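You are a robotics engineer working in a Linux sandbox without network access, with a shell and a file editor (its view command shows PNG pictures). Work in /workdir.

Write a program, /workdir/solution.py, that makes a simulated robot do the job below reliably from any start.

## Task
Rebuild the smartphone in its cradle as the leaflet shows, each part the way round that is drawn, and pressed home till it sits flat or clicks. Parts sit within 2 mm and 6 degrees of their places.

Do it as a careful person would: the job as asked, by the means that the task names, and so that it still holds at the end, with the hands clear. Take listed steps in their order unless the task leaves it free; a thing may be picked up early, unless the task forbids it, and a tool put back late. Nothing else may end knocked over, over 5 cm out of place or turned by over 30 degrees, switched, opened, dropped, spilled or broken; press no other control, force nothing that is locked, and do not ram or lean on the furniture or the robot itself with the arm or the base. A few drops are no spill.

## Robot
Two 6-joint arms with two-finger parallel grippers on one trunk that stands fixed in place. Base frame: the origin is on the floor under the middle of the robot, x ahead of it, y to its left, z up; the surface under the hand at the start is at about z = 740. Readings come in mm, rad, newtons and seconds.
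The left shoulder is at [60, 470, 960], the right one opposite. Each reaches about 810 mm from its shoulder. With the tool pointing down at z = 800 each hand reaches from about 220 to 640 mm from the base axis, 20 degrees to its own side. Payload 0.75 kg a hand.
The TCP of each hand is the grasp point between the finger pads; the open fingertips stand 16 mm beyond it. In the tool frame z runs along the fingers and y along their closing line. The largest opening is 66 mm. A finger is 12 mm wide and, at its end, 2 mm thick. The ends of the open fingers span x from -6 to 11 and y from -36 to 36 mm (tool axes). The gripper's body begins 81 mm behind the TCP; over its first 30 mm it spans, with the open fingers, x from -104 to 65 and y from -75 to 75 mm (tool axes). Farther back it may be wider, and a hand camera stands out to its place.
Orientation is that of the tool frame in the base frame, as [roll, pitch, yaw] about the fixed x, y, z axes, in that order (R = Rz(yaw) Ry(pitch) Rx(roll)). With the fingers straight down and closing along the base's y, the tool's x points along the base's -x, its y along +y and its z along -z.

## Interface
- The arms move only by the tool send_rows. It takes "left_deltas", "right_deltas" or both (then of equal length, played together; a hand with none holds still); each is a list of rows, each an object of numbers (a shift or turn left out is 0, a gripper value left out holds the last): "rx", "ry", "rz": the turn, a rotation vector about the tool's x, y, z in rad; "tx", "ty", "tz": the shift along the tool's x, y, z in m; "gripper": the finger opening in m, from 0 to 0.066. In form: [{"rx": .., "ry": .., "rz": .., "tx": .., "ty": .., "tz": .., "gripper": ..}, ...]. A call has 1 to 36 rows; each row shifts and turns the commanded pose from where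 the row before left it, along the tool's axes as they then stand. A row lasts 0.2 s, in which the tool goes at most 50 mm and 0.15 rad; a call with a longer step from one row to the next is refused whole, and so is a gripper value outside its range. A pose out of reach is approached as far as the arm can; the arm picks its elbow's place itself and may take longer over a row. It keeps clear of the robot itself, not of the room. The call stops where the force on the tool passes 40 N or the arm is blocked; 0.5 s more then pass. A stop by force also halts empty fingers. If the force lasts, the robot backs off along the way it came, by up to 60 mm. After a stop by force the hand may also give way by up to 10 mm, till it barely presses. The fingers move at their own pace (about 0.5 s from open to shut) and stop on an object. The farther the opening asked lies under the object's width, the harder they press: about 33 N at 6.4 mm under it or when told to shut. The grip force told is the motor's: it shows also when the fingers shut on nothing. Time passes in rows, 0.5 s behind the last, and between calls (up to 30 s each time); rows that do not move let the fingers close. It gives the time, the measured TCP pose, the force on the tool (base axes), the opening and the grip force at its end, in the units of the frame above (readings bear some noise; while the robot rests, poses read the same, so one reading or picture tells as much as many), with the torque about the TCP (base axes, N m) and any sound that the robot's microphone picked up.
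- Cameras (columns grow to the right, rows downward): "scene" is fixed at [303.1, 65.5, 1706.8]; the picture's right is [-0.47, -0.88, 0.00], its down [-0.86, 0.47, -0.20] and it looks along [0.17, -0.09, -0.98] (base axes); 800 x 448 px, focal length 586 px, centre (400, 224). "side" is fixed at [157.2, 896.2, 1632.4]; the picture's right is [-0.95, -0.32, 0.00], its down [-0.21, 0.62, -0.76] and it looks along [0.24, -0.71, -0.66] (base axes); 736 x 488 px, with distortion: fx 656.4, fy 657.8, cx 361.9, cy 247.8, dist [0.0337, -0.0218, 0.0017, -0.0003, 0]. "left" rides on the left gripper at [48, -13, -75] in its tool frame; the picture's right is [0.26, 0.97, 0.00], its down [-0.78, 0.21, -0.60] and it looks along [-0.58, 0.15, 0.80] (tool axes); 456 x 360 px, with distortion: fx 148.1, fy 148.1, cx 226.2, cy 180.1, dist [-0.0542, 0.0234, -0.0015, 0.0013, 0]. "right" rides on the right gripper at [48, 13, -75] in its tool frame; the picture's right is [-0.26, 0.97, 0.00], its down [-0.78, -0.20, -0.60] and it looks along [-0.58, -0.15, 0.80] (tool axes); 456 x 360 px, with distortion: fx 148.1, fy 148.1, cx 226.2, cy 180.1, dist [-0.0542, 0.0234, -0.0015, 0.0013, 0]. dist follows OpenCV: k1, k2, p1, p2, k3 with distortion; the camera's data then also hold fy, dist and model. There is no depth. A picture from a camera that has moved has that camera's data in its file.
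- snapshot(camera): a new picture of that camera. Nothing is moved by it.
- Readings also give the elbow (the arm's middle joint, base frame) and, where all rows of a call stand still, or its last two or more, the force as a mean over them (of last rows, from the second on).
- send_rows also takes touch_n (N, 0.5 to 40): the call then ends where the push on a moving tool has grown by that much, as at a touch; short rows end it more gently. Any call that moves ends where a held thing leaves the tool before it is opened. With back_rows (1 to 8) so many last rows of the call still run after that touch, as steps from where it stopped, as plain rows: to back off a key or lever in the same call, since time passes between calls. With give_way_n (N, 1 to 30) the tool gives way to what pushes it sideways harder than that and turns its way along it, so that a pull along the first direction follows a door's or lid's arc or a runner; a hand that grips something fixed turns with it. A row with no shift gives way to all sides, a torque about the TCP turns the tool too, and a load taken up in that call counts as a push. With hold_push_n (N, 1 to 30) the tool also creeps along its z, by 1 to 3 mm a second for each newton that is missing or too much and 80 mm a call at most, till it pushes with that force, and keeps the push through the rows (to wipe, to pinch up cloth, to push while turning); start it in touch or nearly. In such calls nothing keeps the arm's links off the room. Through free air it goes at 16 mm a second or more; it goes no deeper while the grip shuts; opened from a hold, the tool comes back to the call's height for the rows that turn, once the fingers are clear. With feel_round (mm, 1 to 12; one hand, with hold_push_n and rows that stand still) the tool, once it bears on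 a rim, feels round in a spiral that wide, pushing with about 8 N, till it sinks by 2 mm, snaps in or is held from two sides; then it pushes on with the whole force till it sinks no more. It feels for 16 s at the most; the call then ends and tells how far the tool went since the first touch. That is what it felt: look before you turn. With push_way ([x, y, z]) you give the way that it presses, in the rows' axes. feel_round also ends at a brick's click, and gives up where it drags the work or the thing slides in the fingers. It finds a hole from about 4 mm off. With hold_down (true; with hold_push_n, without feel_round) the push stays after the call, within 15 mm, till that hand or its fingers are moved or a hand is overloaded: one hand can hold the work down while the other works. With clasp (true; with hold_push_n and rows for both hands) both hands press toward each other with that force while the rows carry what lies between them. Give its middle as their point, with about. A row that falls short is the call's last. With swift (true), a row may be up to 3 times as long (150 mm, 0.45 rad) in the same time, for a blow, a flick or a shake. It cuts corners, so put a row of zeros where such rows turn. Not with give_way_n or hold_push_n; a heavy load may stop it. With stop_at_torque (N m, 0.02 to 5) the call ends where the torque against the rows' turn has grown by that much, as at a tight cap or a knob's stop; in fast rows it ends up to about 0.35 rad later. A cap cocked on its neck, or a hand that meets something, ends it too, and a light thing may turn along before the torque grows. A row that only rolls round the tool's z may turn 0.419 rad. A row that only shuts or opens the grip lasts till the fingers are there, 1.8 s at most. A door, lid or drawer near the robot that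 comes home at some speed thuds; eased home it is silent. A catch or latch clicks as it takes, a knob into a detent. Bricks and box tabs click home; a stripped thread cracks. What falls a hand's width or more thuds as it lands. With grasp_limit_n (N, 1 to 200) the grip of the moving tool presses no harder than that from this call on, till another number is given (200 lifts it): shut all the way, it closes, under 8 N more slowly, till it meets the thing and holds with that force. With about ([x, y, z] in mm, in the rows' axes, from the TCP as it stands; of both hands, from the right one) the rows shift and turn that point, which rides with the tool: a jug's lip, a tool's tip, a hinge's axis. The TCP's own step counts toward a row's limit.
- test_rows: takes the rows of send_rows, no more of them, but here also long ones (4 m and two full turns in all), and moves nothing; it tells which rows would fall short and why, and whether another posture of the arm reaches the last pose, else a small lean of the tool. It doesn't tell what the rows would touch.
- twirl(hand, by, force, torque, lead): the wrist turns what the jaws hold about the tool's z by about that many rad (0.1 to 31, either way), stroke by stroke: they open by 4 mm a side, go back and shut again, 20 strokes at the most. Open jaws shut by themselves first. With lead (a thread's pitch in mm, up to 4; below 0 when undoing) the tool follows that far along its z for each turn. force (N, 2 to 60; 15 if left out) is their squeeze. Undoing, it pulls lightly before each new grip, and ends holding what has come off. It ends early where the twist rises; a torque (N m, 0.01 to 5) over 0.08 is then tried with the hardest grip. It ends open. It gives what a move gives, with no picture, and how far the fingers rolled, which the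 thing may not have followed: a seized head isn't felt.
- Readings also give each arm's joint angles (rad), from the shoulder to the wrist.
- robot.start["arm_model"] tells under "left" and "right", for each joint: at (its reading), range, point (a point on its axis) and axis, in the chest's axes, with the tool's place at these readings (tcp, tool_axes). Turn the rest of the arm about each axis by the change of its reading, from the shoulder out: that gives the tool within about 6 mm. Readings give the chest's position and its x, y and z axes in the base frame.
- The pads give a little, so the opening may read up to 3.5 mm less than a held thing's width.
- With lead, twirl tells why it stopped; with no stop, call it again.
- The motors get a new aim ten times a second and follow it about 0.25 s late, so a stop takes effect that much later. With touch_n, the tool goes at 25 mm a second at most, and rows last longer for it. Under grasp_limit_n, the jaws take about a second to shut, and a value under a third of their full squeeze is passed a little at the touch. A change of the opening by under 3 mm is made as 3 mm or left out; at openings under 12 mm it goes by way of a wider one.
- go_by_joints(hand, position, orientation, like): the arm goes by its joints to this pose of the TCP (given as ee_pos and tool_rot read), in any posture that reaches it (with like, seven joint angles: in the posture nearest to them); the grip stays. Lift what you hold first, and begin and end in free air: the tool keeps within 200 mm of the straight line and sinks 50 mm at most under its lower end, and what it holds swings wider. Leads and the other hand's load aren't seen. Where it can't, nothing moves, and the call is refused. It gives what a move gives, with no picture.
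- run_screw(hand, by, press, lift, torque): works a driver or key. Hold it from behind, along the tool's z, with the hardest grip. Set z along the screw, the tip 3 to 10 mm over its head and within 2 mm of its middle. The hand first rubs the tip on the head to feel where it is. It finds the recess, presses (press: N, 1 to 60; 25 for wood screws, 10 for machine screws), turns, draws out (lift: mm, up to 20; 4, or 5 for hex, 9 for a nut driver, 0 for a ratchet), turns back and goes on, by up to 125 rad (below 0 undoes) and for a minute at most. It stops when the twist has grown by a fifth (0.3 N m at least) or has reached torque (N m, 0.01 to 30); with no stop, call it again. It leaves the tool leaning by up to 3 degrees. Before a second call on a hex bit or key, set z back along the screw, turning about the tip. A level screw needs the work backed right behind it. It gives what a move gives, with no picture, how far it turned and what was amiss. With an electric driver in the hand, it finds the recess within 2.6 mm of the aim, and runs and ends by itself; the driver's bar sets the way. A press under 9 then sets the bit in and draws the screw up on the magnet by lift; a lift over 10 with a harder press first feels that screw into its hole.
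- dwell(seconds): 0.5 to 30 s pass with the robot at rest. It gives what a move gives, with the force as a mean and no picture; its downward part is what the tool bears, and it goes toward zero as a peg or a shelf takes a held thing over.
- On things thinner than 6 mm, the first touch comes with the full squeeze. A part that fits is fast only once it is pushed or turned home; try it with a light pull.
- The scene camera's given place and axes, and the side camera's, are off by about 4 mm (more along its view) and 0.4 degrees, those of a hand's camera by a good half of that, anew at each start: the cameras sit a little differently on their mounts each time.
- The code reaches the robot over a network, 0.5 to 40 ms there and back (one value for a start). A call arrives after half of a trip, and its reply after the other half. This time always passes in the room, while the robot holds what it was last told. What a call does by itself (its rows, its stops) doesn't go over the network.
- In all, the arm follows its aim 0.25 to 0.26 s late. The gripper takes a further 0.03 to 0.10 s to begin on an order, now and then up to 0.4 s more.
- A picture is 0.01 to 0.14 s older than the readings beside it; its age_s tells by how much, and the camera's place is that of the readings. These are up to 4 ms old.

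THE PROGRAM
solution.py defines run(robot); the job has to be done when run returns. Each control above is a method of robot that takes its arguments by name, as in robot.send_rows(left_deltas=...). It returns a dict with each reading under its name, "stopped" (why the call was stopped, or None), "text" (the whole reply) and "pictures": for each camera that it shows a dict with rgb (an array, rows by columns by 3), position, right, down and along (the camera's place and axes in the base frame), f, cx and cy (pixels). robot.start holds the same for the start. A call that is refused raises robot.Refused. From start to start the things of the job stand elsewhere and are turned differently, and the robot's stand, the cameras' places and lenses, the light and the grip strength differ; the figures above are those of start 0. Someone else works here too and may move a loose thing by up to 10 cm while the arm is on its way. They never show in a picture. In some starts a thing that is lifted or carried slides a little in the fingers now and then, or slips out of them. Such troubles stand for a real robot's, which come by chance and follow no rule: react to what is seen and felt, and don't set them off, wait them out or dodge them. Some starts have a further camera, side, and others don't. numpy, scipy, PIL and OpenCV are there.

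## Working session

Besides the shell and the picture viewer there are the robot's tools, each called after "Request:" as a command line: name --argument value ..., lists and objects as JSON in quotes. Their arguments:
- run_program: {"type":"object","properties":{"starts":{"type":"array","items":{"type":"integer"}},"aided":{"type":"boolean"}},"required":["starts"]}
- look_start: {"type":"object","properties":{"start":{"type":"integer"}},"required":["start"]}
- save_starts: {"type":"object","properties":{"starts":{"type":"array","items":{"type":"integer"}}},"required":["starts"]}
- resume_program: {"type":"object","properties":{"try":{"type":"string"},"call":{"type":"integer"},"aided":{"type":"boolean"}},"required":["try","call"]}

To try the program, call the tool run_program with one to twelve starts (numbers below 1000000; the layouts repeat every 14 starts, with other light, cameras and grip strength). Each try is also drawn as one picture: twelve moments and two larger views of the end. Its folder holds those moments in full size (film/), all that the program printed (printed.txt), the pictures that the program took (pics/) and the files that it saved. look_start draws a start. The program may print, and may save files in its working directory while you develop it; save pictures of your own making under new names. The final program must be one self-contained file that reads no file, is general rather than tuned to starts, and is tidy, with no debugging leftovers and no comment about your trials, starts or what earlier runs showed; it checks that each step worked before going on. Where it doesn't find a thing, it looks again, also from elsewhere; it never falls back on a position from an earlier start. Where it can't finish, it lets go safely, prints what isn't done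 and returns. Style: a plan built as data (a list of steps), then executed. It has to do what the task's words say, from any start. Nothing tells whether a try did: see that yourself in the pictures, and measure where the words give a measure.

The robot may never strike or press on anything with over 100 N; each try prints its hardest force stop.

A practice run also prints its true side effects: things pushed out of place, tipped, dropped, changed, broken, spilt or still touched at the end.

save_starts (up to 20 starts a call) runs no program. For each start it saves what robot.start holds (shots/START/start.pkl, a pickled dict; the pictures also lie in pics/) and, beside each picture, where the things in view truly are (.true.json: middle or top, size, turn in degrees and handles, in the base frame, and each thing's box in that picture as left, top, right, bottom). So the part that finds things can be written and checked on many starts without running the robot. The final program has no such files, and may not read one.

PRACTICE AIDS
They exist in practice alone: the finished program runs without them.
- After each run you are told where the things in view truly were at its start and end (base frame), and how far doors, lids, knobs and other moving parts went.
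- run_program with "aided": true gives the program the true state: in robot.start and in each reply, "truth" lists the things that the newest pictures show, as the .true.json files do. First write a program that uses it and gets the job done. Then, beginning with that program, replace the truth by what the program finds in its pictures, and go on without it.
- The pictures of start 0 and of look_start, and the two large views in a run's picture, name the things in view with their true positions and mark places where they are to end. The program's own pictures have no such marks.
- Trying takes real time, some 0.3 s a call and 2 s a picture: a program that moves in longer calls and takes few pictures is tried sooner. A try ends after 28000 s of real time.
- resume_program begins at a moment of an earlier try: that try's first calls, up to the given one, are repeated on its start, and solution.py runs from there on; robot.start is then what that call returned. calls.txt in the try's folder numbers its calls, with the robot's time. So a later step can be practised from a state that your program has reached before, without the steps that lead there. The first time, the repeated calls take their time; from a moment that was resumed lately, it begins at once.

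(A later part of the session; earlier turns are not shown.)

View /workdir/tmp/a.png

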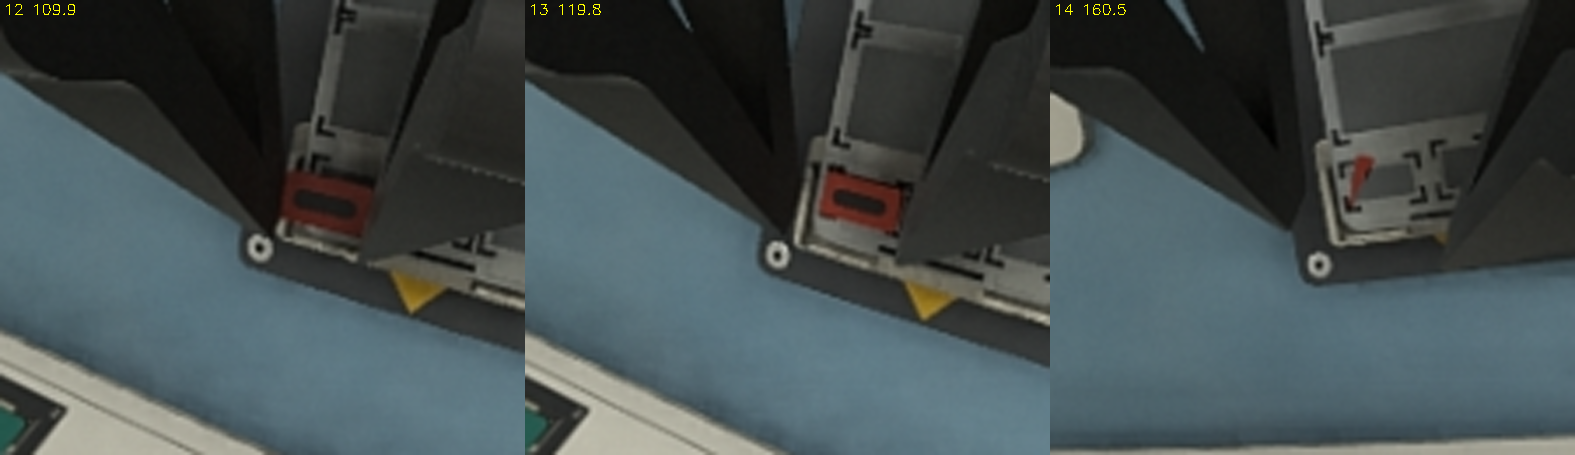

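```bash
cd /workdir
ls pics tmp | head -80; python3 - <<'E'
import cv2,numpy as np
ims=[]
for s,box in ((9,(520,30,790,330)),(5,(450,50,710,320)),(14,(440,40,730,270))):
    a=cv2.imread(f'shots/{s}/pics/000_scene.png')[box[1]:box[3],box[0]:box[2]]
    ims.append(cv2.resize(a,(630,700),interpolation=cv2.INTER_CUBIC))
cv2.imwrite('tmp/a.png',np.hstack(ims))
E
```

```text
pics:

tmp:
PG.pkl
a.png
b.png
c.png
f1.py
f2.pkl
f2.py
f3.pkl
f3.py
f4.py
f5.py
g0.py
g1.py
g2.py
g3.py
k1.pkl
k1.py
k2.py
k3.py
mont.py
o1.py
o2.py
p1.py
p2.py
p3.py
p4.py
part_bcov.png
part_ear.png
part_loud.png
part_main.png
part_reader.png
part_scov.png
part_shield.png
part_sock.png
part_vib.png
part_wide.png
reach.py
sol.py
t1.py
t2.py
t3.py
t4.py
v.py
```

View /workdir/tmp/a.png

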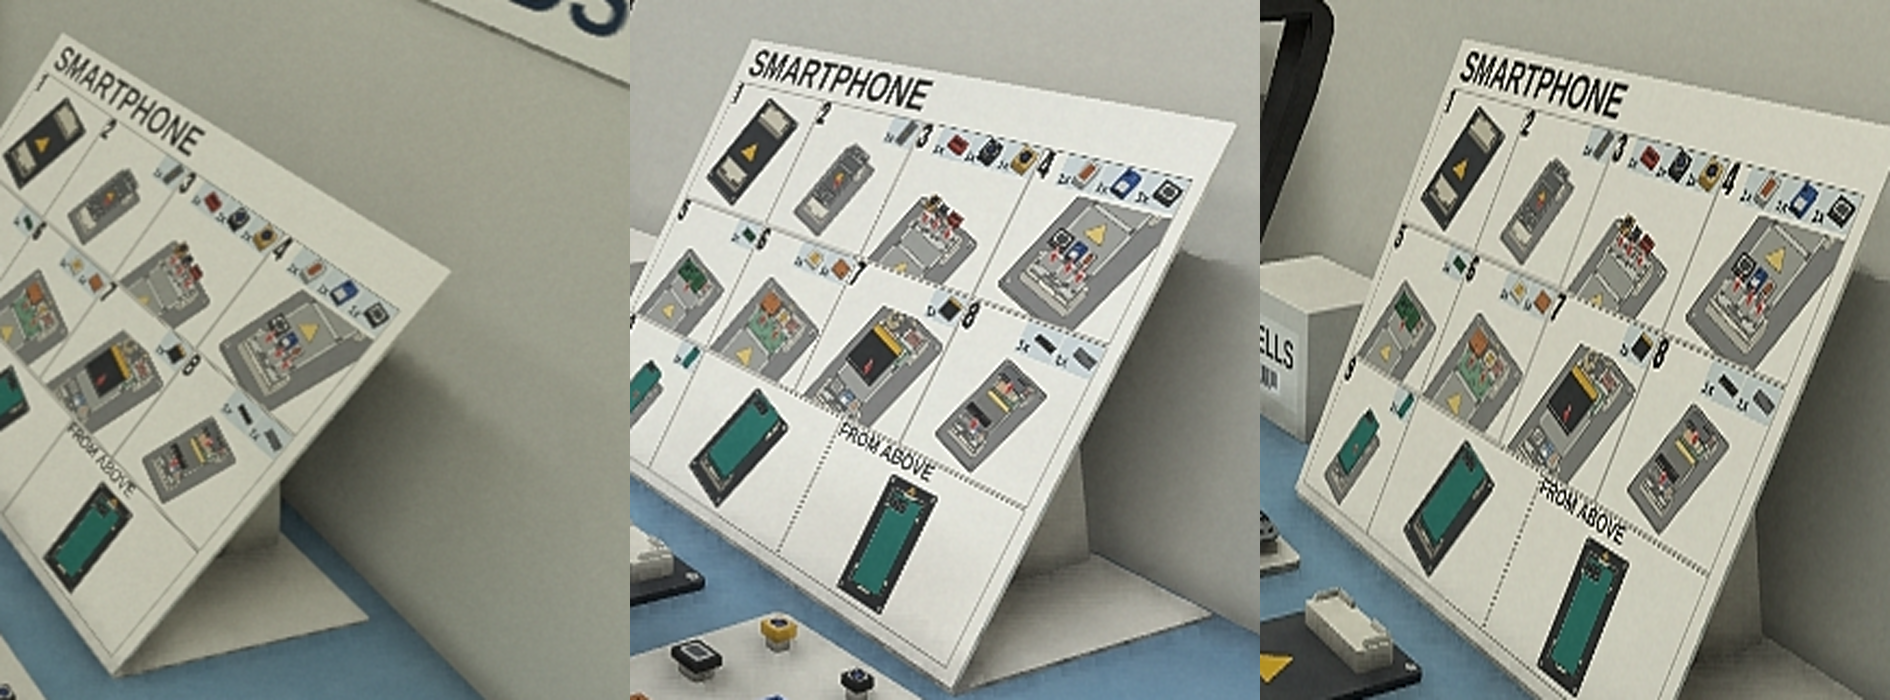

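```bash
cd /workdir && ls && wc -l src/*.py && cat src/a_head.py src/b_models.py
```

```text
build.py
dev
pics
runs
shots
solution.py
src
start0
tmp
   70 src/a_head.py
  168 src/b_models.py
  243 src/c_match.py
  248 src/d_arm.py
  146 src/e_sight.py
  379 src/f_job.py
   71 src/z_debug.py
 1325 total
"""Rebuilds the smartphone in its cradle.

The arms read their own pose only roughly, so the hand cameras do the measuring: drawn models of the parts are
matched to the pictures, and one Kalman filter keeps the poses of all things together with the arms' errors.
Lengths are in mm, angles in rad. The x axis of each thing runs along the phone, toward its camera end.
"""
import os                                                   #D
os.environ['OPENBLAS_NUM_THREADS'] = '1'                    #D
import sys, pickle, time; sys.path.insert(0, '/workdir/dev')  #D
from collections import namedtuple
from itertools import product

import cv2
import numpy as np
from scipy import ndimage
from scipy.spatial import ConvexHull
from scipy.spatial.transform import Rotation
cv2.setNumThreads(1)                                        #D
np.set_printoptions(precision=2, suppress=True, linewidth=200)  #D


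# ------------------------------------------------------------------------------------------------ poses

def turn(vector):
    return cv2.Rodrigues(np.asarray(vector, float))[0]


def pose_of(R=None, position=(0, 0, 0)):
    T = np.eye(4)
    if R is not None:
        T[:3, :3] = R
    T[:3, 3] = position
    return T


def flat(x=0., y=0., z=0., yaw=0.):
    return pose_of(turn([0, 0, yaw]), (x, y, z))


def raised(T, by):
    return flat(z=by) @ T


def twist(d):
    return pose_of(turn(d[3:]), d[:3])


def untwist(T):
    return np.r_[T[:3, 3], Rotation.from_matrix(T[:3, :3]).as_rotvec()]


def inv(T):
    return pose_of(T[:3, :3].T, -T[:3, :3].T @ T[:3, 3])


def apply(T, points):
    return np.asarray(points, float) @ T[:3, :3].T + T[:3, 3]


def yaw_of(T):
    return np.arctan2(T[1, 0], T[0, 0])


def adjoint(T):
    R = T[:3, :3]
    return np.block([[R, np.cross(T[:3, 3], R.T).T], [np.zeros((3, 3)), R]])


def spread(shift, height, tilt, yaw):
    return np.array([shift, shift, height, tilt, tilt, yaw], float)
# ------------------------------------------------------------------------------------------------ things

TABLE_Z, MAT_HEIGHT, STAND_HEIGHT = 740., 6., 7.
PLAY = .3
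SIGNS = list(product((-1, 1), repeat=2))

# size: length, width, height.  host, seat: what takes the part, and where.  mat, stand: where it is laid out.
# bite: height of the fingertips over its underside.  rim: 1 if it goes inside a rim, -1 if over one, else 0.
Part = namedtuple('Part', 'size host seat mat stand bite rim')
PARTS = {
    'screen frame': Part((136, 60, 4.4), 'cradle', (0, 0, 11.3), 'wide mat', (52, -45), .6, 0),
    'earpiece': Part((10, 18, 4.5), 'screen frame', (56, -17.5, 4.4), 'module mat', (85, -62), 1.3, 1),
    'wide camera': Part((12, 12, 6), 'screen frame', (55, 3, 4.4), 'module mat', (85, 0), 2., 1),
    'main camera': Part((14, 14, 7), 'screen frame', (54, 19.5, 4.4), 'module mat', (85, 62), 2.8, 1),
    'vibration unit': Part((16, 11, 5), 'screen frame', (-51.2, -21.2, 4.4), 'module mat', (30, -62), 1.6, 1),
    'charging socket': Part((18, 14, 5), 'screen frame', (-51.2, -5.6, 4.4), 'module mat', (30, 0), 1.6, 1),
    'loudspeaker': Part((18, 22, 5), 'screen frame', (-51.2, 15.6, 4.4), 'module mat', (30, 62), 1.6, 1),
    'main board': Part((24, 53, 3), 'screen frame', (32, 0, 4.4), 'wide mat', (-85, -45), .5, 1),
    'card reader': Part((14, 17, 3), 'main board', (0, -14.3, 3), 'module mat', (-25, -35), .6, 1),
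    'chip shield': Part((18, 24, 3), 'main board', (0, 11.7, 3), 'module mat', (-25, 35), .6, 1),
    'battery': Part((56, 53, 5), 'screen frame', (-11.2, 0, 4.4), 'wide mat', (-85, 45), 1.4, 1),
    'speaker cover': Part((18, 55, 1.5), 'screen frame', (-51.2, 0, 9.4), 'module mat', (-82, -45), -1., 0),
    'board cover': Part((24, 55, 1.5), 'screen frame', (32, 0, 10.4), 'module mat', (-82, 45), -1., 0),
    'back cover': Part((136, 60, 9), 'screen frame', (0, 0, 4.4), None, None, 3.5, -1),
}
MATS = {'module mat': (230, 190), 'wide mat': (260, 190)}

UNKNOWN = '?'
PAINTS = dict(
    table=(100, 135, 155), mat=(185, 182, 165), stand=(150, 147, 132), finger=(24, 24, 22),
    plate=(58, 60, 62), nest=(180, 178, 160), guide=(170, 168, 150), chamfer=(200, 198, 180), screw=(190, 190, 185),
    ochre=(160, 125, 30), yellow=(195, 155, 40), black=(22, 22, 22), metal=(125, 127, 125), pocket=(102, 104, 102),
    brass=(190, 150, 45), charcoal=(43, 43, 42), ring=(170, 168, 160), lens=(28, 28, 28), iris=(45, 55, 125),
    red=(160, 45, 35), slot=(48, 42, 40), cone=(88, 88, 86), blue=(45, 90, 150), tin=(170, 168, 158), chip=(45, 45, 45),
    white=(205, 200, 185), silver=(165, 163, 155), orange=(145, 72, 32), copper=(175, 108, 55), dot=(70, 50, 35),
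    gold=(195, 160, 60), green=(42, 100, 58), clip=(120, 135, 115), grey=(115, 115, 113), band=(175, 142, 35),
    teal=(48, 122, 105), island=(55, 57, 55))


def rect(length, width, x=0., y=0., radius=0.):
    arc = np.linspace(0, np.pi / 2, 4 if radius > 1.6 else 2) if radius else [0.]
    return np.array([(x + a * (length / 2 - radius) + radius * np.cos(t + i * np.pi / 2),
                      y + b * (width / 2 - radius) + radius * np.sin(t + i * np.pi / 2))
                     for i, (a, b) in enumerate([(1, 1), (-1, 1), (-1, -1), (1, -1)]) for t in arc])


def disc(diameter, x=0., y=0.):
    t = np.arange(14) * np.pi / 7
    return np.c_[x + .508 * diameter * np.cos(t), y + .508 * diameter * np.sin(t)]


def arrow(tail, tip, half_width):
    return np.array([(tip, 0), (tail, half_width), (tail, -half_width)], float)


def at_height(outline, z):
    return np.c_[outline, np.full(len(outline), float(z))]


def decals(z, *marks):
    return [(at_height(outline, z + .01 * (i + 1)), paint) for i, (outline, paint) in enumerate(marks)]


def prism(outline, bottom, top, paint, top_outline=None):
    """The faces of an upright body; its sides are painted by the way they face, as they catch the light differently."""
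    low, high = at_height(outline, bottom), at_height(outline if top_outline is None else top_outline, top)
    faces = [(high, paint)]
    for i in range(-1, len(low) - 1):
        out = np.cross(low[i + 1] - low[i], high[i] - low[i])
        way = int(np.round(np.arctan2(out[1], out[0]) / (np.pi / 2) + .01)) % 4
        faces.append((np.array([low[i], low[i + 1], high[i + 1], high[i]]), f'{paint}|{way}'))
    return faces


def hull(points, paint):
    shell = ConvexHull(points)
    rings = [(points[corners], plane[:3]) for corners, plane in zip(shell.simplices, shell.equations)]
    return [(r if np.cross(r[1] - r[0], r[2] - r[0]) @ out > 0 else r[::-1], paint) for r, out in rings]


def brackets(name, height, paint):
    """The four corner pieces that hold a part on its host."""
    (length, width, _), (x, y, z) = PARTS[name].size, PARTS[name].seat
    a, b = length / 2 + PLAY, width / 2 + PLAY
    return [face for i, j in SIGNS
            for outline in (rect(4, 1, x + i * (a - 1), y + j * (b + .5)), rect(1, 4, x + i * (a + .5), y + j * (b - 1)))
            for face in prism(outline, z, z + height, paint)]


class Shape:
    """Flat convex faces, each a ring of corners with a paint."""

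    def __init__(self, faces):
        self.paints = [paint for _, paint in faces]
        self.corners = np.vstack([ring for ring, _ in faces])
        self.first = np.cumsum([0] + [len(ring) for ring, _ in faces])
        self.next = np.arange(len(self.corners)) + 1
        self.next[self.first[1:] - 1] = self.first[:-1]
        normals = np.add.reduceat(np.cross(self.corners, self.corners[self.next]), self.first[:-1])
        self.normals = normals / np.maximum(np.linalg.norm(normals, axis=1), 1e-9)[:, None]


def part_shape(name, paint, *marks, radius=0., proud=.25, more=()):
    length, width, height = PARTS[name].size
    return Shape(prism(rect(length, width, radius=radius), 0, height, paint) + decals(height + proud, *marks) + list(more))


def frame_shape():
    held = [name for name, part in PARTS.items() if part.host == 'screen frame' and part.rim > 0]
    pockets = [(rect(*np.subtract(PARTS[name].size[:2], 2), *PARTS[name].seat[:2]), 'pocket') for name in held]
    more = [face for name in held for face in brackets(name, 1.45, 'black')]
    more += prism(rect(1, 23.6, 65), 4.4, 7, 'black') + prism(rect(1, 23.6, -65), 4.4, 7, 'black')
    return part_shape('screen frame', 'metal', *pockets, (arrow(-9.6, 10.5, 13), 'yellow'), radius=6, proud=0, more=more)


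def cradle_shape():
    faces = prism(rect(175.6, 99.4, radius=4.8), -6, 0, 'plate')
    faces += decals(0, (arrow(-14.1, 16, 18), 'ochre'), (arrow(72, 86.4, 10.3), 'ochre'))
    for i in (-1, 1):
        faces += prism(rect(29, 70, i * 58.6, radius=1.5), 0, 11.3, 'nest')
    for i, j in SIGNS:
        faces += decals(0, (disc(7, i * 81.1, j * 43.1), 'screw'), (disc(3, i * 81.1, j * 43.1), 'plate'))
        for foot, crest in ((rect(3.4, 18, i * 70.1, j * 21.4), rect(.8, 18, i * 71.4, j * 21.4)),
                            (rect(21.1, 3.4, i * 61.25, j * 32.1), rect(21.1, .8, i * 61.25, j * 33.4))):
            faces += prism(foot, 11.3, 14.1, 'guide') + prism(foot, 14.1, 15.2, 'chamfer', crest)
    return Shape(faces)


def mat_shape(mat):
    stands = [rect(.6 * part.size[0], .6 * part.size[1], *part.stand) for part in PARTS.values() if part.mat == mat]
    return Shape(prism(rect(*MATS[mat], radius=7.5), -MAT_HEIGHT, 0, 'mat')
                 + [face for outline in stands for face in prism(outline, 0, STAND_HEIGHT, 'stand')])


def finger_shape(opening):
    """The fingers in the tool's axes; only their ends are drawn, what lies behind them just hides the view."""
    end = np.array([(8.4, .1, 16.6), (-1.5, .1, 16.6), (8.4, 1.5, 16.6), (-1.5, 1.5, 16.6),
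                    (15.7, 2.8, -15), (-11.55, 2.8, -15), (15.9, 12.95, -15), (-7.55, 12.95, -15)])
    root = np.array([(15.5, 2.5, -14), (-13, 2.5, -14), (15.5, 13, -14), (-10, 13, -14), (24, 4.5, -44), (24, 24, -44),
                     (27, 5.5, -54), (27, 25, -54), (-28, 6, -55), (-28, 25, -55), (24, 6, -72), (24, 26, -72),
                     (-28, 7, -72), (-28, 26, -72)])
    return Shape([face for side in (-1, 1) for points, paint in ((end, 'finger'), (root, UNKNOWN))
                  for face in hull((points + (0, opening / 2, 0)) * (1, side, 1), paint)])


SHAPES = {name: part_shape(name, *paints, **options) for name, paints, options in [
    ('main camera', ['brass', (disc(11.2), 'ring'), (disc(9.55), 'lens'), (disc(4.3), 'iris')], {}),
    ('wide camera', ['charcoal', (disc(9.75), 'ring'), (disc(7.85), 'lens'), (disc(3.7), 'iris')], {}),
    ('earpiece', ['red', (rect(3.7, 12.7, radius=1.2), 'slot')], {}),
    ('loudspeaker', ['charcoal', (rect(12.3, 16.4, radius=2.5), 'ring'), (rect(8, 12.15, radius=2), 'cone')], {}),
    ('charging socket', ['blue', (rect(8.1, 9.1, -4.5), 'tin'), (rect(4, 4, 4.65, 3), 'chip'),
                         (rect(1.2, 2.4, 5.8, -3.5), 'tin'), (rect(1.2, 2.4, 3.3, -3.5), 'tin')], {}),
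    ('vibration unit', ['silver', (rect(10.8, 5.8), 'orange')], {}),
    ('chip shield', ['copper', *[(disc(1.4, x, y), 'dot') for x in (-4, 4) for y in (-7, 0, 7)]], {}),
    ('card reader', ['white', (rect(7.9, 9.9, radius=1), 'gold'), (rect(7.9, .4), 'dot')], {}),
    ('board cover', ['grey', (rect(1.65, 18, 6, -14), 'gold'), (rect(1.65, 18, -6, 14), 'gold')], dict(radius=1)),
    ('speaker cover', ['charcoal', (rect(1.65, 18, 4.5, -14), 'gold'), (rect(1.65, 18, -4.5, 14), 'gold')], dict(radius=1)),
    ('main board', ['green', (rect(9, 9, 1, 14.7), 'chip'), (rect(6, 5, 3, 4.9), 'chip'),
                    (rect(2.2, 1.2, -3.9, 7.9), 'white'), (rect(1.2, 2.2, -3.9, 4.9), 'white'),
                    *[(rect(1.8, 3, x, y), 'gold') for x in (-3.6, 0, 3.6) for y in (-16.55, -12.05)]],
     dict(proud=0, more=brackets('chip shield', 1, 'clip') + brackets('card reader', 1, 'black'))),
    ('battery', ['charcoal', (rect(9.5, 51, 22.3), 'band'), (rect(35, 43, -6), UNKNOWN)], {}),
    ('back cover', ['teal', (rect(17.5, 33, 54, 11.7, radius=4), 'island'), (disc(13, 54, 19.5), 'ring'),
                    (disc(10.6, 54, 19.5), 'lens'), (disc(11, 54, 3), 'ring'), (disc(8.6, 54, 3), 'lens'),
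                    (rect(5, 28, -42), UNKNOWN)], dict(radius=6)),
]}
SHAPES.update({'screen frame': frame_shape(), 'cradle': cradle_shape(), **{mat: mat_shape(mat) for mat in MATS}})
TABLE = Shape(decals(TABLE_Z, (rect(450, 1100, 530), 'table')))
```

```bash
cd /workdir && cat src/c_match.py src/d_arm.py
```

```text
# ------------------------------------------------------------------------------------------------ matching

RGB_TO_YCC = np.array([[.299, .587, .114], [-.169, -.331, .5], [.5, -.419, -.081]], np.float32) * 1.7


def colour_of(paint):
    name, _, side = paint.partition('|')
    return RGB_TO_YCC @ np.array(PAINTS.get(name, (0, 0, 0)), np.float32) * (.72 if side else 1)


def smooth(image, sigma):
    return cv2.GaussianBlur(image, (0, 0), sigma)


def grow(mask, by):
    return cv2.dilate(mask.astype(np.uint8), cv2.getStructuringElement(cv2.MORPH_ELLIPSE, (2 * by + 1,) * 2)) > 0


def raster(bodies, x0, y0, pitch, width, height):
    """Draws (shape, pose in the camera) pairs on a grid of the plane z = 1.

    Returns each pixel's face number, its inverse depth, and the paint and body number of each face."""
    xs = (x0 + pitch * np.arange(width)).astype(np.float32)
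    ys = (y0 + pitch * np.arange(height)).astype(np.float32)
    near, face = np.zeros((height, width), np.float32), np.zeros((height, width), np.int16)
    drawn = [(UNKNOWN, -1)]
    for body, (shape, T) in enumerate(bodies):
        corners, normals, first = apply(T, shape.corners), shape.normals @ T[:3, :3].T, shape.first[:-1]
        offsets = np.sum(normals * corners[first], 1)
        cells = (corners[:, :2] / np.maximum(corners[:, 2:], 1e-3) - (x0, y0)) / pitch
        low = np.clip(np.ceil(np.minimum.reduceat(cells, first)), 0, (width, height)).astype(int)
        high = np.clip(np.floor(np.maximum.reduceat(cells, first)) + 1, 0, (width, height)).astype(int)
        behind = np.minimum.reduceat(corners[:, 2], first) < 1
        low[behind], high[behind] = 0, (width, height)
        edges = np.cross(corners[shape.next], corners)
        edges[np.abs(edges[:, 0]) < 1e-9, 0] = 1e-9
        slope, start, is_left = -edges[:, 1:2] / edges[:, :1], -edges[:, 2:] / edges[:, :1], edges[:, :1] > 0
        planes = (normals / np.minimum(offsets, -1e-3)[:, None]).astype(np.float32)
        facing = (offsets < -1e-3) & (high > low).all(1) & (np.maximum.reduceat(corners[:, 2], first) > 1)
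        for f in np.flatnonzero(facing):
            ring = slice(shape.first[f], shape.first[f + 1])
            box = slice(low[f, 1], high[f, 1]), slice(low[f, 0], high[f, 0])
            x, y = xs[box[1]], ys[box[0]]
            cut = slope[ring] * y + start[ring]
            left = np.where(is_left[ring], cut, -1e9).max(0).astype(np.float32)[:, None]
            right = np.where(is_left[ring], 1e9, cut).min(0).astype(np.float32)[:, None]
            nearness = (planes[f, 1] * y + planes[f, 2])[:, None] + planes[f, 0] * x
            front = (x >= left) & (x <= right) & (nearness > near[box])
            np.copyto(near[box], nearness, where=front)
            np.copyto(face[box], len(drawn), where=front)
            drawn.append((shape.paints[f], body))
    return face, near, drawn


def from_above(bodies, x, y, half, pitch):
    """The colours, the known pixels and the heights of a square around (x, y); columns run along x, rows along y."""
    size, distance = 2 * int(half / pitch) + 1, 4000.
    view, fine = inv(pose_of(np.diag([1., -1, -1]), (x, y, bodies[0][1][2, 3] + distance))), pitch / 2 / distance
    corner = -(size - .5) * fine
    face, near, drawn = raster([(shape, view @ T) for shape, T in bodies], corner, corner, fine, 2 * size, 2 * size)
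    colours = np.array([colour_of(paint) for paint, _ in drawn], np.float32)[face]
    known = np.array([paint != UNKNOWN for paint, _ in drawn], np.float32)[face]
    heights = bodies[0][1][2, 3] + distance - 1 / np.maximum(near, .5 / distance)
    return [cv2.resize(layer, (size, size), interpolation=cv2.INTER_AREA)[::-1] for layer in (colours, known, heights)]


class Picture:
    def __init__(self, taken, blur=.7):
        self.image = taken['rgb'].astype(np.float32) @ RGB_TO_YCC.T
        self.focal = np.array([taken['f'], taken.get('fy', taken['f'])])
        self.centre = np.array([taken['cx'], taken['cy']])
        self.size = np.array(self.image.shape[1::-1])
        self.distortion = taken.get('dist', (0, 0, 0, 0, 0))
        U, _, V = np.linalg.svd(np.array([taken['right'], taken['down'], taken['along']], float).T)
        self.pose = pose_of(U @ V, taken['position'])
        self.blur, self.levels = blur, {}

    def sample(self, points, step):
        """The colours at which points in the camera's axes show, smoothed for a step in pixels, and which are in view."""
        if step not in self.levels:
            self.levels[step] = smooth(self.image, .8 * np.sqrt(step * step - 1)) if step > 1 else self.image
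        x, y = (points[:, :2] / np.maximum(points[:, 2:], 1)).T
        k1, k2, p1, p2, _ = self.distortion
        r2 = np.minimum(x * x + y * y, 6)
        gain = 1 + r2 * (k1 + k2 * r2)
        u = self.focal[0] * (x * gain + 2 * p1 * x * y + p2 * (r2 + 2 * x * x)) + self.centre[0]
        v = self.focal[1] * (y * gain + p1 * (r2 + 2 * y * y) + 2 * p2 * x * y) + self.centre[1]
        inside = (u > 1) & (u < self.size[0] - 2) & (v > 1) & (v < self.size[1] - 2)
        u, v = (np.resize(a.astype(np.float32), (len(points) // 256 + 1, 256)) for a in (u, v))
        colours = cv2.remap(self.levels[step], u, v, cv2.INTER_CUBIC, borderMode=cv2.BORDER_REPLICATE)
        return colours.reshape(-1, 3)[:len(points)], inside


class Template:
    """The models as the camera should see them, kept for a band of pixels along the edges of the moving ones."""

    def __init__(self, picture, moving, still, step):
        self.picture, self.step, self.empty = picture, step, True
        self.pitch = pitch = step / picture.focal[0]
        corners = np.vstack([apply(T, shape.corners) for shape, T in moving])
        seen = corners[:, :2] / np.maximum(corners[:, 2:], 5)
        self.low = low = np.maximum(seen.min(0) - 6 * pitch, -picture.centre / picture.focal)
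        high = np.minimum(seen.max(0) + 6 * pitch, (picture.size - picture.centre) / picture.focal)
        width, height = np.ceil((high - low) / pitch).astype(int)
        self.size = height, width
        if min(self.size) < 8:
            return
        fine, blur = (3, picture.blur) if step == 1 else (2, .8)
        face, near, drawn = raster(moving + still, *(low - pitch * (fine - 1) / (2 * fine)), pitch / fine, width * fine, height * fine)
        paints = [UNKNOWN] + sorted({paint for paint, _ in drawn} - {UNKNOWN})
        label = np.array([paints.index(paint) for paint, _ in drawn], np.uint8)[face]
        mine = np.array([0 <= body < len(moving) for _, body in drawn])[face]

        def pooled(mask):
            return cv2.resize(mask.view(np.uint8) * 255, (width, height), interpolation=cv2.INTER_AREA) > 0

        square, reach = np.ones((3, 3), np.uint8), int(1.5 + 1.5 * blur)
        own = cv2.dilate(near * mine, square)
        edges = pooled((cv2.dilate(label, square) != cv2.erode(label, square)) & (own > 0))
        known = ~grow(pooled((label == 0) | ~mine & (own > 0) & (near > own * 1.012)), reach)
        known[[0, 1, -2, -1]] = known[:, [0, 1, -2, -1]] = False
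        band = grow(edges, reach + 2) & known
        self.at, self.core = np.nonzero(band), grow(edges, reach)[band]
        if self.core.sum() < 20:
            return
        self.empty, count = False, len(self.core)
        own, mine = (layer[fine // 2::fine, fine // 2::fine] for layer in (own, mine))
        self.label, self.palette = label[fine // 2::fine, fine // 2::fine], np.array([colour_of(p) for p in paints])  #D
        self.mine = mine[band]
        nearness = np.where(mine, cv2.dilate(own, square), cv2.dilate(own, np.ones((2 * reach + 5,) * 2, np.uint8)))[band]
        self.points = np.c_[low[0] + pitch * self.at[1], low[1] + pitch * self.at[0], np.ones(count)] / np.maximum(nearness, 1e-4)[:, None]
        slot = np.full(self.size, -1)
        slot[band] = np.arange(count)
        beside = (slot[self.at[0] + dy, self.at[1] + dx] for dy, dx in ((0, 1), (0, -1), (1, 0), (-1, 0)))
        self.beside = [np.where(other < 0, slot[band], other) for other in beside]
        shares, colours = [], []
        for number, box in enumerate(ndimage.find_objects(label), 1):
            if box is None:
                continue
            y, x = (slice(max(b.start // fine - reach - 2, 0), min(b.stop // fine + reach + 3, n)) for b, n in zip(box, self.size))
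            rows = slot[y, x]
            if rows.max() >= 0:
                patch = (label[y.start * fine:y.stop * fine, x.start * fine:x.stop * fine] == number).astype(np.float32)
                patch = smooth(cv2.resize(patch, rows.shape[::-1], interpolation=cv2.INTER_AREA), blur)
                shares.append(np.zeros((2, count), np.float32))
                shares[-1][:, rows[rows >= 0]] = patch[rows >= 0], (smooth(patch, .9) if step == 1 else patch)[rows >= 0]
                colours.append(colour_of(paints[number]))
        self.bright_share, self.hue_share = np.stack(shares, 2)
        self.colours = self.nominal = np.array(colours)
        self.trust = np.ones(count, np.float32)

    def painted(self, colours):
        return np.hstack([self.bright_share @ colours[:, :1], self.hue_share @ colours[:, 1:]])

    def gradients(self, values):
        east, west, south, north = (values[other] for other in self.beside)
        return (east - west) / 2, (south - north) / 2, east + west + south + north - 4 * values

    def around(self, values, sigma):
        sheet = np.zeros(self.size + values.shape[1:], np.float32)
        sheet[self.at] = values
        box = (int(2.4 * sigma) | 1,) * 2
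        return (smooth(sheet, sigma) if sigma < 2 else cv2.blur(cv2.blur(sheet, box), box))[self.at]

    def explain(self, shift, freedom):
        """What is left of the picture once light and paints are fitted, with the moving bodies shifted."""
        image, self.inside = self.picture.sample(apply(shift, self.points), self.step)
        weight = self.inside * (self.trust + .02)
        sums = self.around(np.c_[weight * image[:, 0], weight * (self.bright_share @ self.colours[:, 0])], 5) + 1e-2
        shade = sums[:, 0] / sums[:, 1]
        level = (weight @ image[:, 0] + 1) / (weight @ (self.bright_share @ self.nominal[:, 0]) + 1)
        image /= (np.clip(shade * (weight.sum() + 1e-6) / (weight @ shade + 1e-6), .3, 3) * level)[:, None]
        if freedom:
            ridge, fitted = 1.5 / freedom, []
            for share, channels in ((self.bright_share, slice(0, 1)), (self.hue_share, slice(1, 3))):
                weighted = (share * weight[:, None]).T
                fitted.append(np.linalg.solve(weighted @ share + ridge * np.eye(len(weighted)),
                                              weighted @ image[:, channels] + ridge * self.nominal[:, channels]))
            self.colours = np.hstack(fitted).astype(np.float32)
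        self.image, self.model = image, self.painted(self.colours)
        return image - self.model

    def normal_equations(self, shift, anchor, freedom, scale):
        """Least squares for a further shift, counted in the axes of anchor."""
        rest = self.explain(shift, freedom)
        gx, gy, bend = self.gradients(self.model)
        slope = (gx * gx + gy * gy).sum(1)
        use = self.core & self.inside & (slope > 12)
        bend = bend[:, 0] * use
        self.softer = float((self.trust * bend) @ rest[:, 0] / ((self.trust * bend) @ bend + 1e3))
        rest[:, 0] -= self.softer * bend
        local = self.around(np.c_[(rest * rest).sum(1), slope], .8)
        self.trust = (1 / (1 + local[:, 0] / (3 * scale ** 2 + .5 * local[:, 1]))).astype(np.float32)
        points, weight, gx, gy, rest = self.points[use], self.trust[use] / (1 + slope[use] / 2500), gx[use], gy[use], rest[use]
        flows = []
        for axis in (0, 1):
            way = np.zeros_like(points)
            way[:, axis], way[:, 2] = 1, -points[:, axis] / points[:, 2]
            way /= self.pitch * points[:, 2:]
            flows.append(np.hstack([way @ anchor[:3, :3], np.cross(points - anchor[:3, 3], way) @ anchor[:3, :3]]))
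        U, V = flows
        xx, xy, yy = ((weight * (a * b).sum(1))[:, None] for a, b in ((gx, gx), (gx, gy), (gy, gy)))
        noise = 8 * max(weight @ (rest * rest).sum(1) / (weight.sum() + 1e-6), 30)
        return ((U.T @ (xx * U + xy * V) + V.T @ (xy * U + yy * V)) / noise,
                -(U.T @ (weight * (gx * rest).sum(1)) + V.T @ (weight * (gy * rest).sum(1))) / noise)

    def likeness(self):
        """How well the fine structure of the picture goes with that of the model, from -1 to 1."""
        if self.empty:
            return 0.
        inside = self.inside[:, None].astype(np.float32)
        weight = self.around(inside[:, 0], 2.5)[:, None] + 1e-3
        a, b = ((layer - self.around(layer * inside, 2.5) / weight) * inside * self.core[:, None]
                for layer in (self.image, self.painted((self.nominal + self.colours) / 2)))
        return float((a * b).sum() / np.sqrt((a * a).sum() * (b * b).sum() + 1e-6))

    def support(self):
        """The share of the model's edges that the picture shows too, in the colours they should have."""
        if self.empty:
            return 0.
        seen, drawn = (np.hstack(self.gradients(layer * np.float32([1, 2, 2]))[:2]) for layer in (self.image, self.painted(self.nominal)))
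        power = (drawn * drawn).sum(1)
        weight = self.core * self.inside * power / (power + 60)
        return float(weight @ (2 * (seen * drawn).sum(1) / ((seen * seen).sum(1) + power + 1e-3)) / (weight.sum() + 5))


def align(picture, moving, still, anchor, prior, steps):
    """Shifts the moving bodies, as one, till they match the picture; all poses are in the camera's axes.

    Returns the shift in the axes of anchor, the information that the picture gives on it, and the last template."""
    stiffness, shift, information = np.linalg.inv(prior), np.eye(4), np.zeros((6, 6))
    for step in steps:
        now, further = anchor @ shift, np.eye(4)
        template = Template(picture, [(shape, now @ inv(anchor) @ T) for shape, T in moving], still, step)
        for i in range(0 if template.empty else 9):
            freedom, scale = (1 if i else .05, 8) if step == 1 else (.03 * (i > 2), 16)
            information, pull = template.normal_equations(now @ further @ inv(now), now, freedom, scale)
            change = np.linalg.solve(information + stiffness, pull - stiffness @ untwist(shift @ further))
            further = further @ twist(change)
            if i > 1 and change @ information @ change < .1:
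                break
        shift = shift @ further
    return untwist(shift), information, template
# ------------------------------------------------------------------------------------------------ belief

class Belief:
    """A Kalman filter over the arms' joint offsets and the poses of things, each relative to its parent."""

    def __init__(self):
        self.local, self.parent, self.slot, self.readings = {}, {}, {}, {}
        self.cov = np.zeros((0, 0))

    def put(self, name, parent, value, sigma):
        if name not in self.slot:
            self.slot[name] = slice(len(self.cov), len(self.cov) + 6)
            self.cov = np.pad(self.cov, (0, 6))
        self.local[name], self.parent[name] = value, parent
        self.cov[self.slot[name]] = self.cov[:, self.slot[name]] = 0
        self.loosen(name, sigma)

    def loosen(self, name, sigma):
        self.cov[self.slot[name], self.slot[name]] += np.diag(np.square(sigma))

    def fade(self, name, keep, sigma):
        self.local[name] = twist(keep * untwist(self.local[name]))
        self.cov[self.slot[name]] *= keep
        self.cov[:, self.slot[name]] *= keep
        self.loosen(name, sigma * np.sqrt(1 - keep ** 2))

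    def locate(self, name, seen_from=None):
        """A pose, and how it changes with the state, in its own axes."""
        T, J = np.eye(4), np.zeros((6, len(self.cov)))
        if name is not None:
            local, own = self.local[name], np.eye(6)
            if name in self.readings:
                remainder, angles = self.readings[name]
                local, own = forward(angles + self.local[name])
                local = remainder @ local
            T, J = self.locate(self.parent[name])
            T, J = T @ local, adjoint(inv(local)) @ J
            J[:, self.slot[name]] += own
        if seen_from is not None:
            origin, K = self.locate(seen_from)
            T = inv(origin) @ T
            J = J - adjoint(inv(T)) @ K
        return T, J

    def pose(self, name, seen_from=None):
        return self.locate(name, seen_from)[0]

    def hand_over(self, name, parent, sigma):
        T, J = self.locate(name, parent)
        self.cov[self.slot[name]] = J @ self.cov
        self.cov[:, self.slot[name]] = self.cov @ J.T
        self.local[name], self.parent[name] = T, parent
        self.loosen(name, sigma)

    def learn(self, J, prior, shift, information):
        """Takes in that the quantity J, expected within the covariance prior, is best estimated as shift."""
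        gain = self.cov @ J.T @ np.linalg.inv(prior)
        step = gain @ shift
        self.cov -= gain @ (prior - np.linalg.inv(np.linalg.inv(prior) + information)) @ gain.T
        self.cov = (self.cov + self.cov.T) / 2
        for name, slot in self.slot.items():
            self.local[name] = self.local[name] + step[slot] if name in self.readings else self.local[name] @ twist(step[slot])

    def family(self, name):
        return [name] + [n for child, parent in self.parent.items() if parent == name for n in self.family(child)]


# ------------------------------------------------------------------------------------------------ arms

SIDE = {'left': 1, 'right': -1}
SHOULDER = {hand: np.array([60., 470. * side, 960.]) for hand, side in SIDE.items()}
LINKS = [(0, 0, 0), (0, 0, 0), (59.55, 0, 300), (300, 0, 0), (0, 0, 0), (0, 0, 0)]
AXES = np.eye(3)[[2, 1, 1, 0, 1, 0]]
WRIST_TO_TOOL = pose_of([[0, 0, 1], [0, 1, 0], [-1, 0, 0]], (199.7, 0, 0))
JOINT_STOPS = np.array([(-3.05, -1.8, .25, -3.05, -1.8, -3.04), (3.05, 1.215, 3.1, 3.05, 2.19, 3.04)])
WORKING_RANGE = np.array([(-2.5, -1.5, .5, -2.2, .2, -2.9), (2.5, 1.175, 2.7, 2.2, 2.05, 2.9)])
FRICTION = np.array([7, 16, 11, 4, 4, 5]) * 1e-3
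STIFFNESS = np.array([75, 200, 170, 23, 28, 10]) * 1e3
WOBBLE = spread(.5, .5, .005, .005)
TIP = np.array([3.5, 0, 16.6])
HAND_OUTLINE = np.array([(x, side * y, z) for x, y, z in ((-104, 35, -96), (65, 40, -81), (0, 75, -81), (3.5, 36, 16.6))
                         for side in (-1, 1)])


def forward(angles):
    """The tool's pose from the shoulder at these joint angles, and its Jacobian in the tool's own axes."""
    T, points, axes = np.eye(4), [], []
    for angle, axis, link in zip(angles - (0, 0, np.pi / 2, 0, 0, 0), AXES, LINKS):
        T = T @ pose_of(turn(axis * angle), link)
        points.append(T[:3, 3])
        axes.append(T[:3, :3] @ axis)
    T = T @ WRIST_TO_TOOL
    return T, np.hstack([np.cross(axes, T[:3, 3] - points) @ T[:3, :3], axes @ T[:3, :3]]).T


def backward(T):
    """Joint angles (elbow up, wrist bent down) for a tool pose; out of reach, the elbow comes out too straight."""
    wrist = T @ inv(WRIST_TO_TOOL)
    x, y, z = wrist[:3, 3]
    upper, fore, crook = np.hypot(*LINKS[2][::2]), LINKS[3][0], np.arctan2(*LINKS[2][::2])
    bend = np.arccos(np.clip((x * x + y * y + z * z - upper ** 2 - fore ** 2) / (2 * upper * fore), -1, 1))
    waist = np.arctan2(y, x)
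    shoulder = np.arctan2(np.hypot(x, y), z) - np.arctan2(fore * np.sin(bend), upper + fore * np.cos(bend)) - crook
    R = (turn([0, 0, waist]) @ turn([0, shoulder + bend + crook - np.pi / 2, 0])).T @ wrist[:3, :3]
    return np.array([waist, shoulder, bend + crook,
                     np.arctan2(R[1, 0], -R[2, 0]), np.arccos(np.clip(R[0, 0], -1, 1)), np.arctan2(R[0, 1], R[0, 2])])


def tip_jacobian(angles):
    tool, J = forward(angles)
    return tool[:3, :3] @ (adjoint(pose_of(None, -TIP)) @ J)[:3]


def leaning(heading, lean, height=0.):
    """The tool's pose when the fingers point toward heading, lean from the plumb line and end at this height."""
    R = turn([0, 0, heading]) @ turn([0, -lean, 0]) @ np.diag([1., -1, -1])
    point = TIP - (5 * np.clip(lean / .4, -1, 1), 0, 0)
    lowest = min(R[2] @ (TIP + (x, 0, 0) - point) for x in (-5, 5))
    return pose_of(R, (0, 0, height - lowest) - R @ point)


def row_between(A, B):
    step = untwist(inv(A) @ B) * (1e-3, 1e-3, 1e-3, 1, 1, 1)
    return dict(zip(('tx', 'ty', 'tz', 'rx', 'ry', 'rz'), map(float, step)))


class Arm:
    """Leads one soft arm by the aims of its joints, allowing for their friction and for the sag it has met."""

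    def __init__(self, robot, belief, hand):
        self.robot, self.belief, self.hand = robot, belief, hand
        self.base, self.joints, self.tool, self.camera = (f'{hand} {what}' for what in ('base', 'joints', 'tool', 'camera'))
        self.sag, self.read, self.blur, self.clicked = np.zeros(6), None, .7, False
        belief.put(self.base, None, pose_of(None, SHOULDER[hand]), spread(5, .5, .0005, .001))
        belief.put(self.joints, self.base, np.zeros(6), [.012, .008, .008, .05, .05, .05])
        belief.put(self.tool, self.joints, np.eye(4), WOBBLE)
        self.take(robot.start)
        self.aim = self.angles
        mount = inv(self.read) @ Picture(robot.start['pictures'][hand]).pose
        belief.put(self.camera, self.tool, mount, spread(2.2, 2.2, .006, .006))

    def take(self, reply):
        """Takes in the readings of a reply."""
        def told(what):
            return np.array(reply[f'{self.hand}_{what}'], float)

        read = pose_of(Rotation.from_euler('xyz', told('tool_rot')).as_matrix(), told('ee_pos'))
        if self.read is not None:
            moved = untwist(inv(self.read) @ read) * (1, 1, 1, 200, 200, 200)
            self.belief.fade(self.tool, np.exp(-np.linalg.norm(moved) / 200), WOBBLE)
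        mirror = np.array([-1, 1, 1, -1, 1, -1]) if self.hand == 'left' else 1
        self.read, self.angles, self.opening = read, told('joint angles')[[0, 1, 3, 4, 5, 6]] * mirror, float(told('grip_width'))
        self.belief.readings[self.joints] = pose_of(None, -SHOULDER[self.hand]) @ read @ inv(forward(self.angles)[0]), self.angles
        self.clicked |= any(word in str(reply.get('heard')) for word in ('snap', 'click'))
        self.force, self.time, self.reply = told('wrist_force'), reply['time_s'], {k: v for k, v in reply.items() if k not in ('pictures', 'truth', 'arm_model')}  #D
        news = [l for l in reply['text'].split('\n') if l and not l.startswith(('left_', 'right_', 'time_s', 'chest', 'truth')) and 'joints allow' not in l]  #D
        if news and reply is not self.robot.start: note('NEWS', self.time, news)  #D

    def pose(self):
        return self.belief.pose(self.tool)

    def tip(self):
        return apply(self.pose(), TIP)

    def angles_for(self, T):
        """The joint readings at which the tool truly has this pose."""
        local = self.belief.local
        return backward(inv(local[self.base]) @ T @ inv(local[self.tool])) - local[self.joints]

    def pose_at(self, angles):
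        local = self.belief.local
        return local[self.base] @ forward(angles + local[self.joints])[0] @ local[self.tool]

    def reaches(self, T, spare=0.):
        angles = self.angles_for(T) + (0, spare, 0, 0, 0, 0)
        return bool(np.all((angles > WORKING_RANGE[0]) & (angles < WORKING_RANGE[1])))

    def call(self, rows, **options):
        reply = self.robot.send_rows(**{self.hand + '_deltas': rows}, **options)
        self.take(reply)
        if reply['stopped'] or 'out of reach' in reply['text'] or 'hold_push_n' in options:
            self.aim = self.angles
            return False
        return True

    def send(self, aims, opening=None, rest=1, pace=1.):
        """Leads the joints' aim through these angles; tells whether all of it ran."""
        rows = []
        for aim in np.clip(aims, *JOINT_STOPS):
            count, excess = 1, 1
            while excess >= 1:
                count = int(np.ceil(count * excess))
                poses = [forward(self.aim + (aim - self.aim) * i / count)[0] for i in range(count + 1)]
                steps = np.array([untwist(inv(A) @ B) for A, B in zip(poses, poses[1:])]).reshape(-1, 2, 3)
                excess = (np.linalg.norm(steps, axis=2) / (48, .145)).max() / pace
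            rows += [row_between(A, B) for A, B in zip(poses, poses[1:])]
            self.aim = aim
        if opening is not None:
            rows[0]['gripper'] = float(np.clip(opening / 1000, 0, .066))
        rows += [{}] * rest
        return all(self.call(rows[first:first + 36]) for first in range(0, len(rows), 36))

    def through(self, path):
        """The aims that lead the joints through these angles against their weight and friction."""
        return [now + self.sag + FRICTION * np.clip((now - before) / .004, -1, 1) for before, now in zip([self.angles] + path, path)]

    def bracing(self, force):
        """What the aims must lie ahead of the joints for the fingertips to push with this force."""
        return tip_jacobian(self.angles).T @ force / STIFFNESS

    def grip(self, opening, rest=2):
        self.send([self.aim], opening, rest)

    def rise(self, by, **options):
        T = self.pose()
        self.send(self.through([self.angles_for(raised(T, by * share)) for share in (.15, .4, 1)]), **options)

    def way_to(self, T, ceiling, load=()):
        """Joint angles that lead up, over and down to a pose, with the hand and its load above a height in between."""
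        outline = np.vstack([HAND_OUTLINE, *load])

        def lifted(pose):
            return self.angles_for(raised(pose, max(ceiling - apply(pose, outline)[:, 2].min(), 0)))

        first, last = lifted(self.pose()), lifted(T)
        count = int(np.abs(last - first).max() / .27) + 1
        return [lifted(self.pose_at(first + (last - first) * i / count)) for i in range(count + 1)]

    def run_in(self, T, rise=8., way=(), learn=1., **options):
        """Comes down onto a pose with every joint turning its set way, so that friction holds each back alike each time.

        Returns by how much the fingertips missed it."""
        goal = self.angles_for(T)
        J, wrist = tip_jacobian(goal), np.array([.016 * np.sign(goal[3]), .016, .012])
        run = np.r_[np.linalg.solve(J[:, :3], (0, 0, -rise) - J[:, 3:] @ wrist), wrist]
        if self.send(self.through([*way] + [goal - share * run for share in (1, .7, .35, 0)]), **options):
            J = forward(self.angles + self.belief.local[self.joints])[1]
            self.sag = np.clip(self.sag + learn * np.linalg.solve(J, untwist(inv(self.pose()) @ T)), -.05, .05)
        note(f'   run t={self.time} miss', apply(T, TIP) - self.tip(), T[:3, :3] @ untwist(inv(self.pose()) @ T)[3:] * 1e3, 'F', self.force, 'sag', (self.sag * 1e3).round(), 'q', self.angles, level=2)  #D
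        return apply(T, TIP) - self.tip()

    def settle(self, T, aside, height, rise=8., tries=7):
        """Runs in till the fingertips are within these distances of a pose."""
        for i in range(tries):
            miss = self.run_in(T, rise, learn=.6 if i else .8)
            if np.hypot(*miss[:2]) < aside and abs(miss[2]) < height:
                return True
        return False
```

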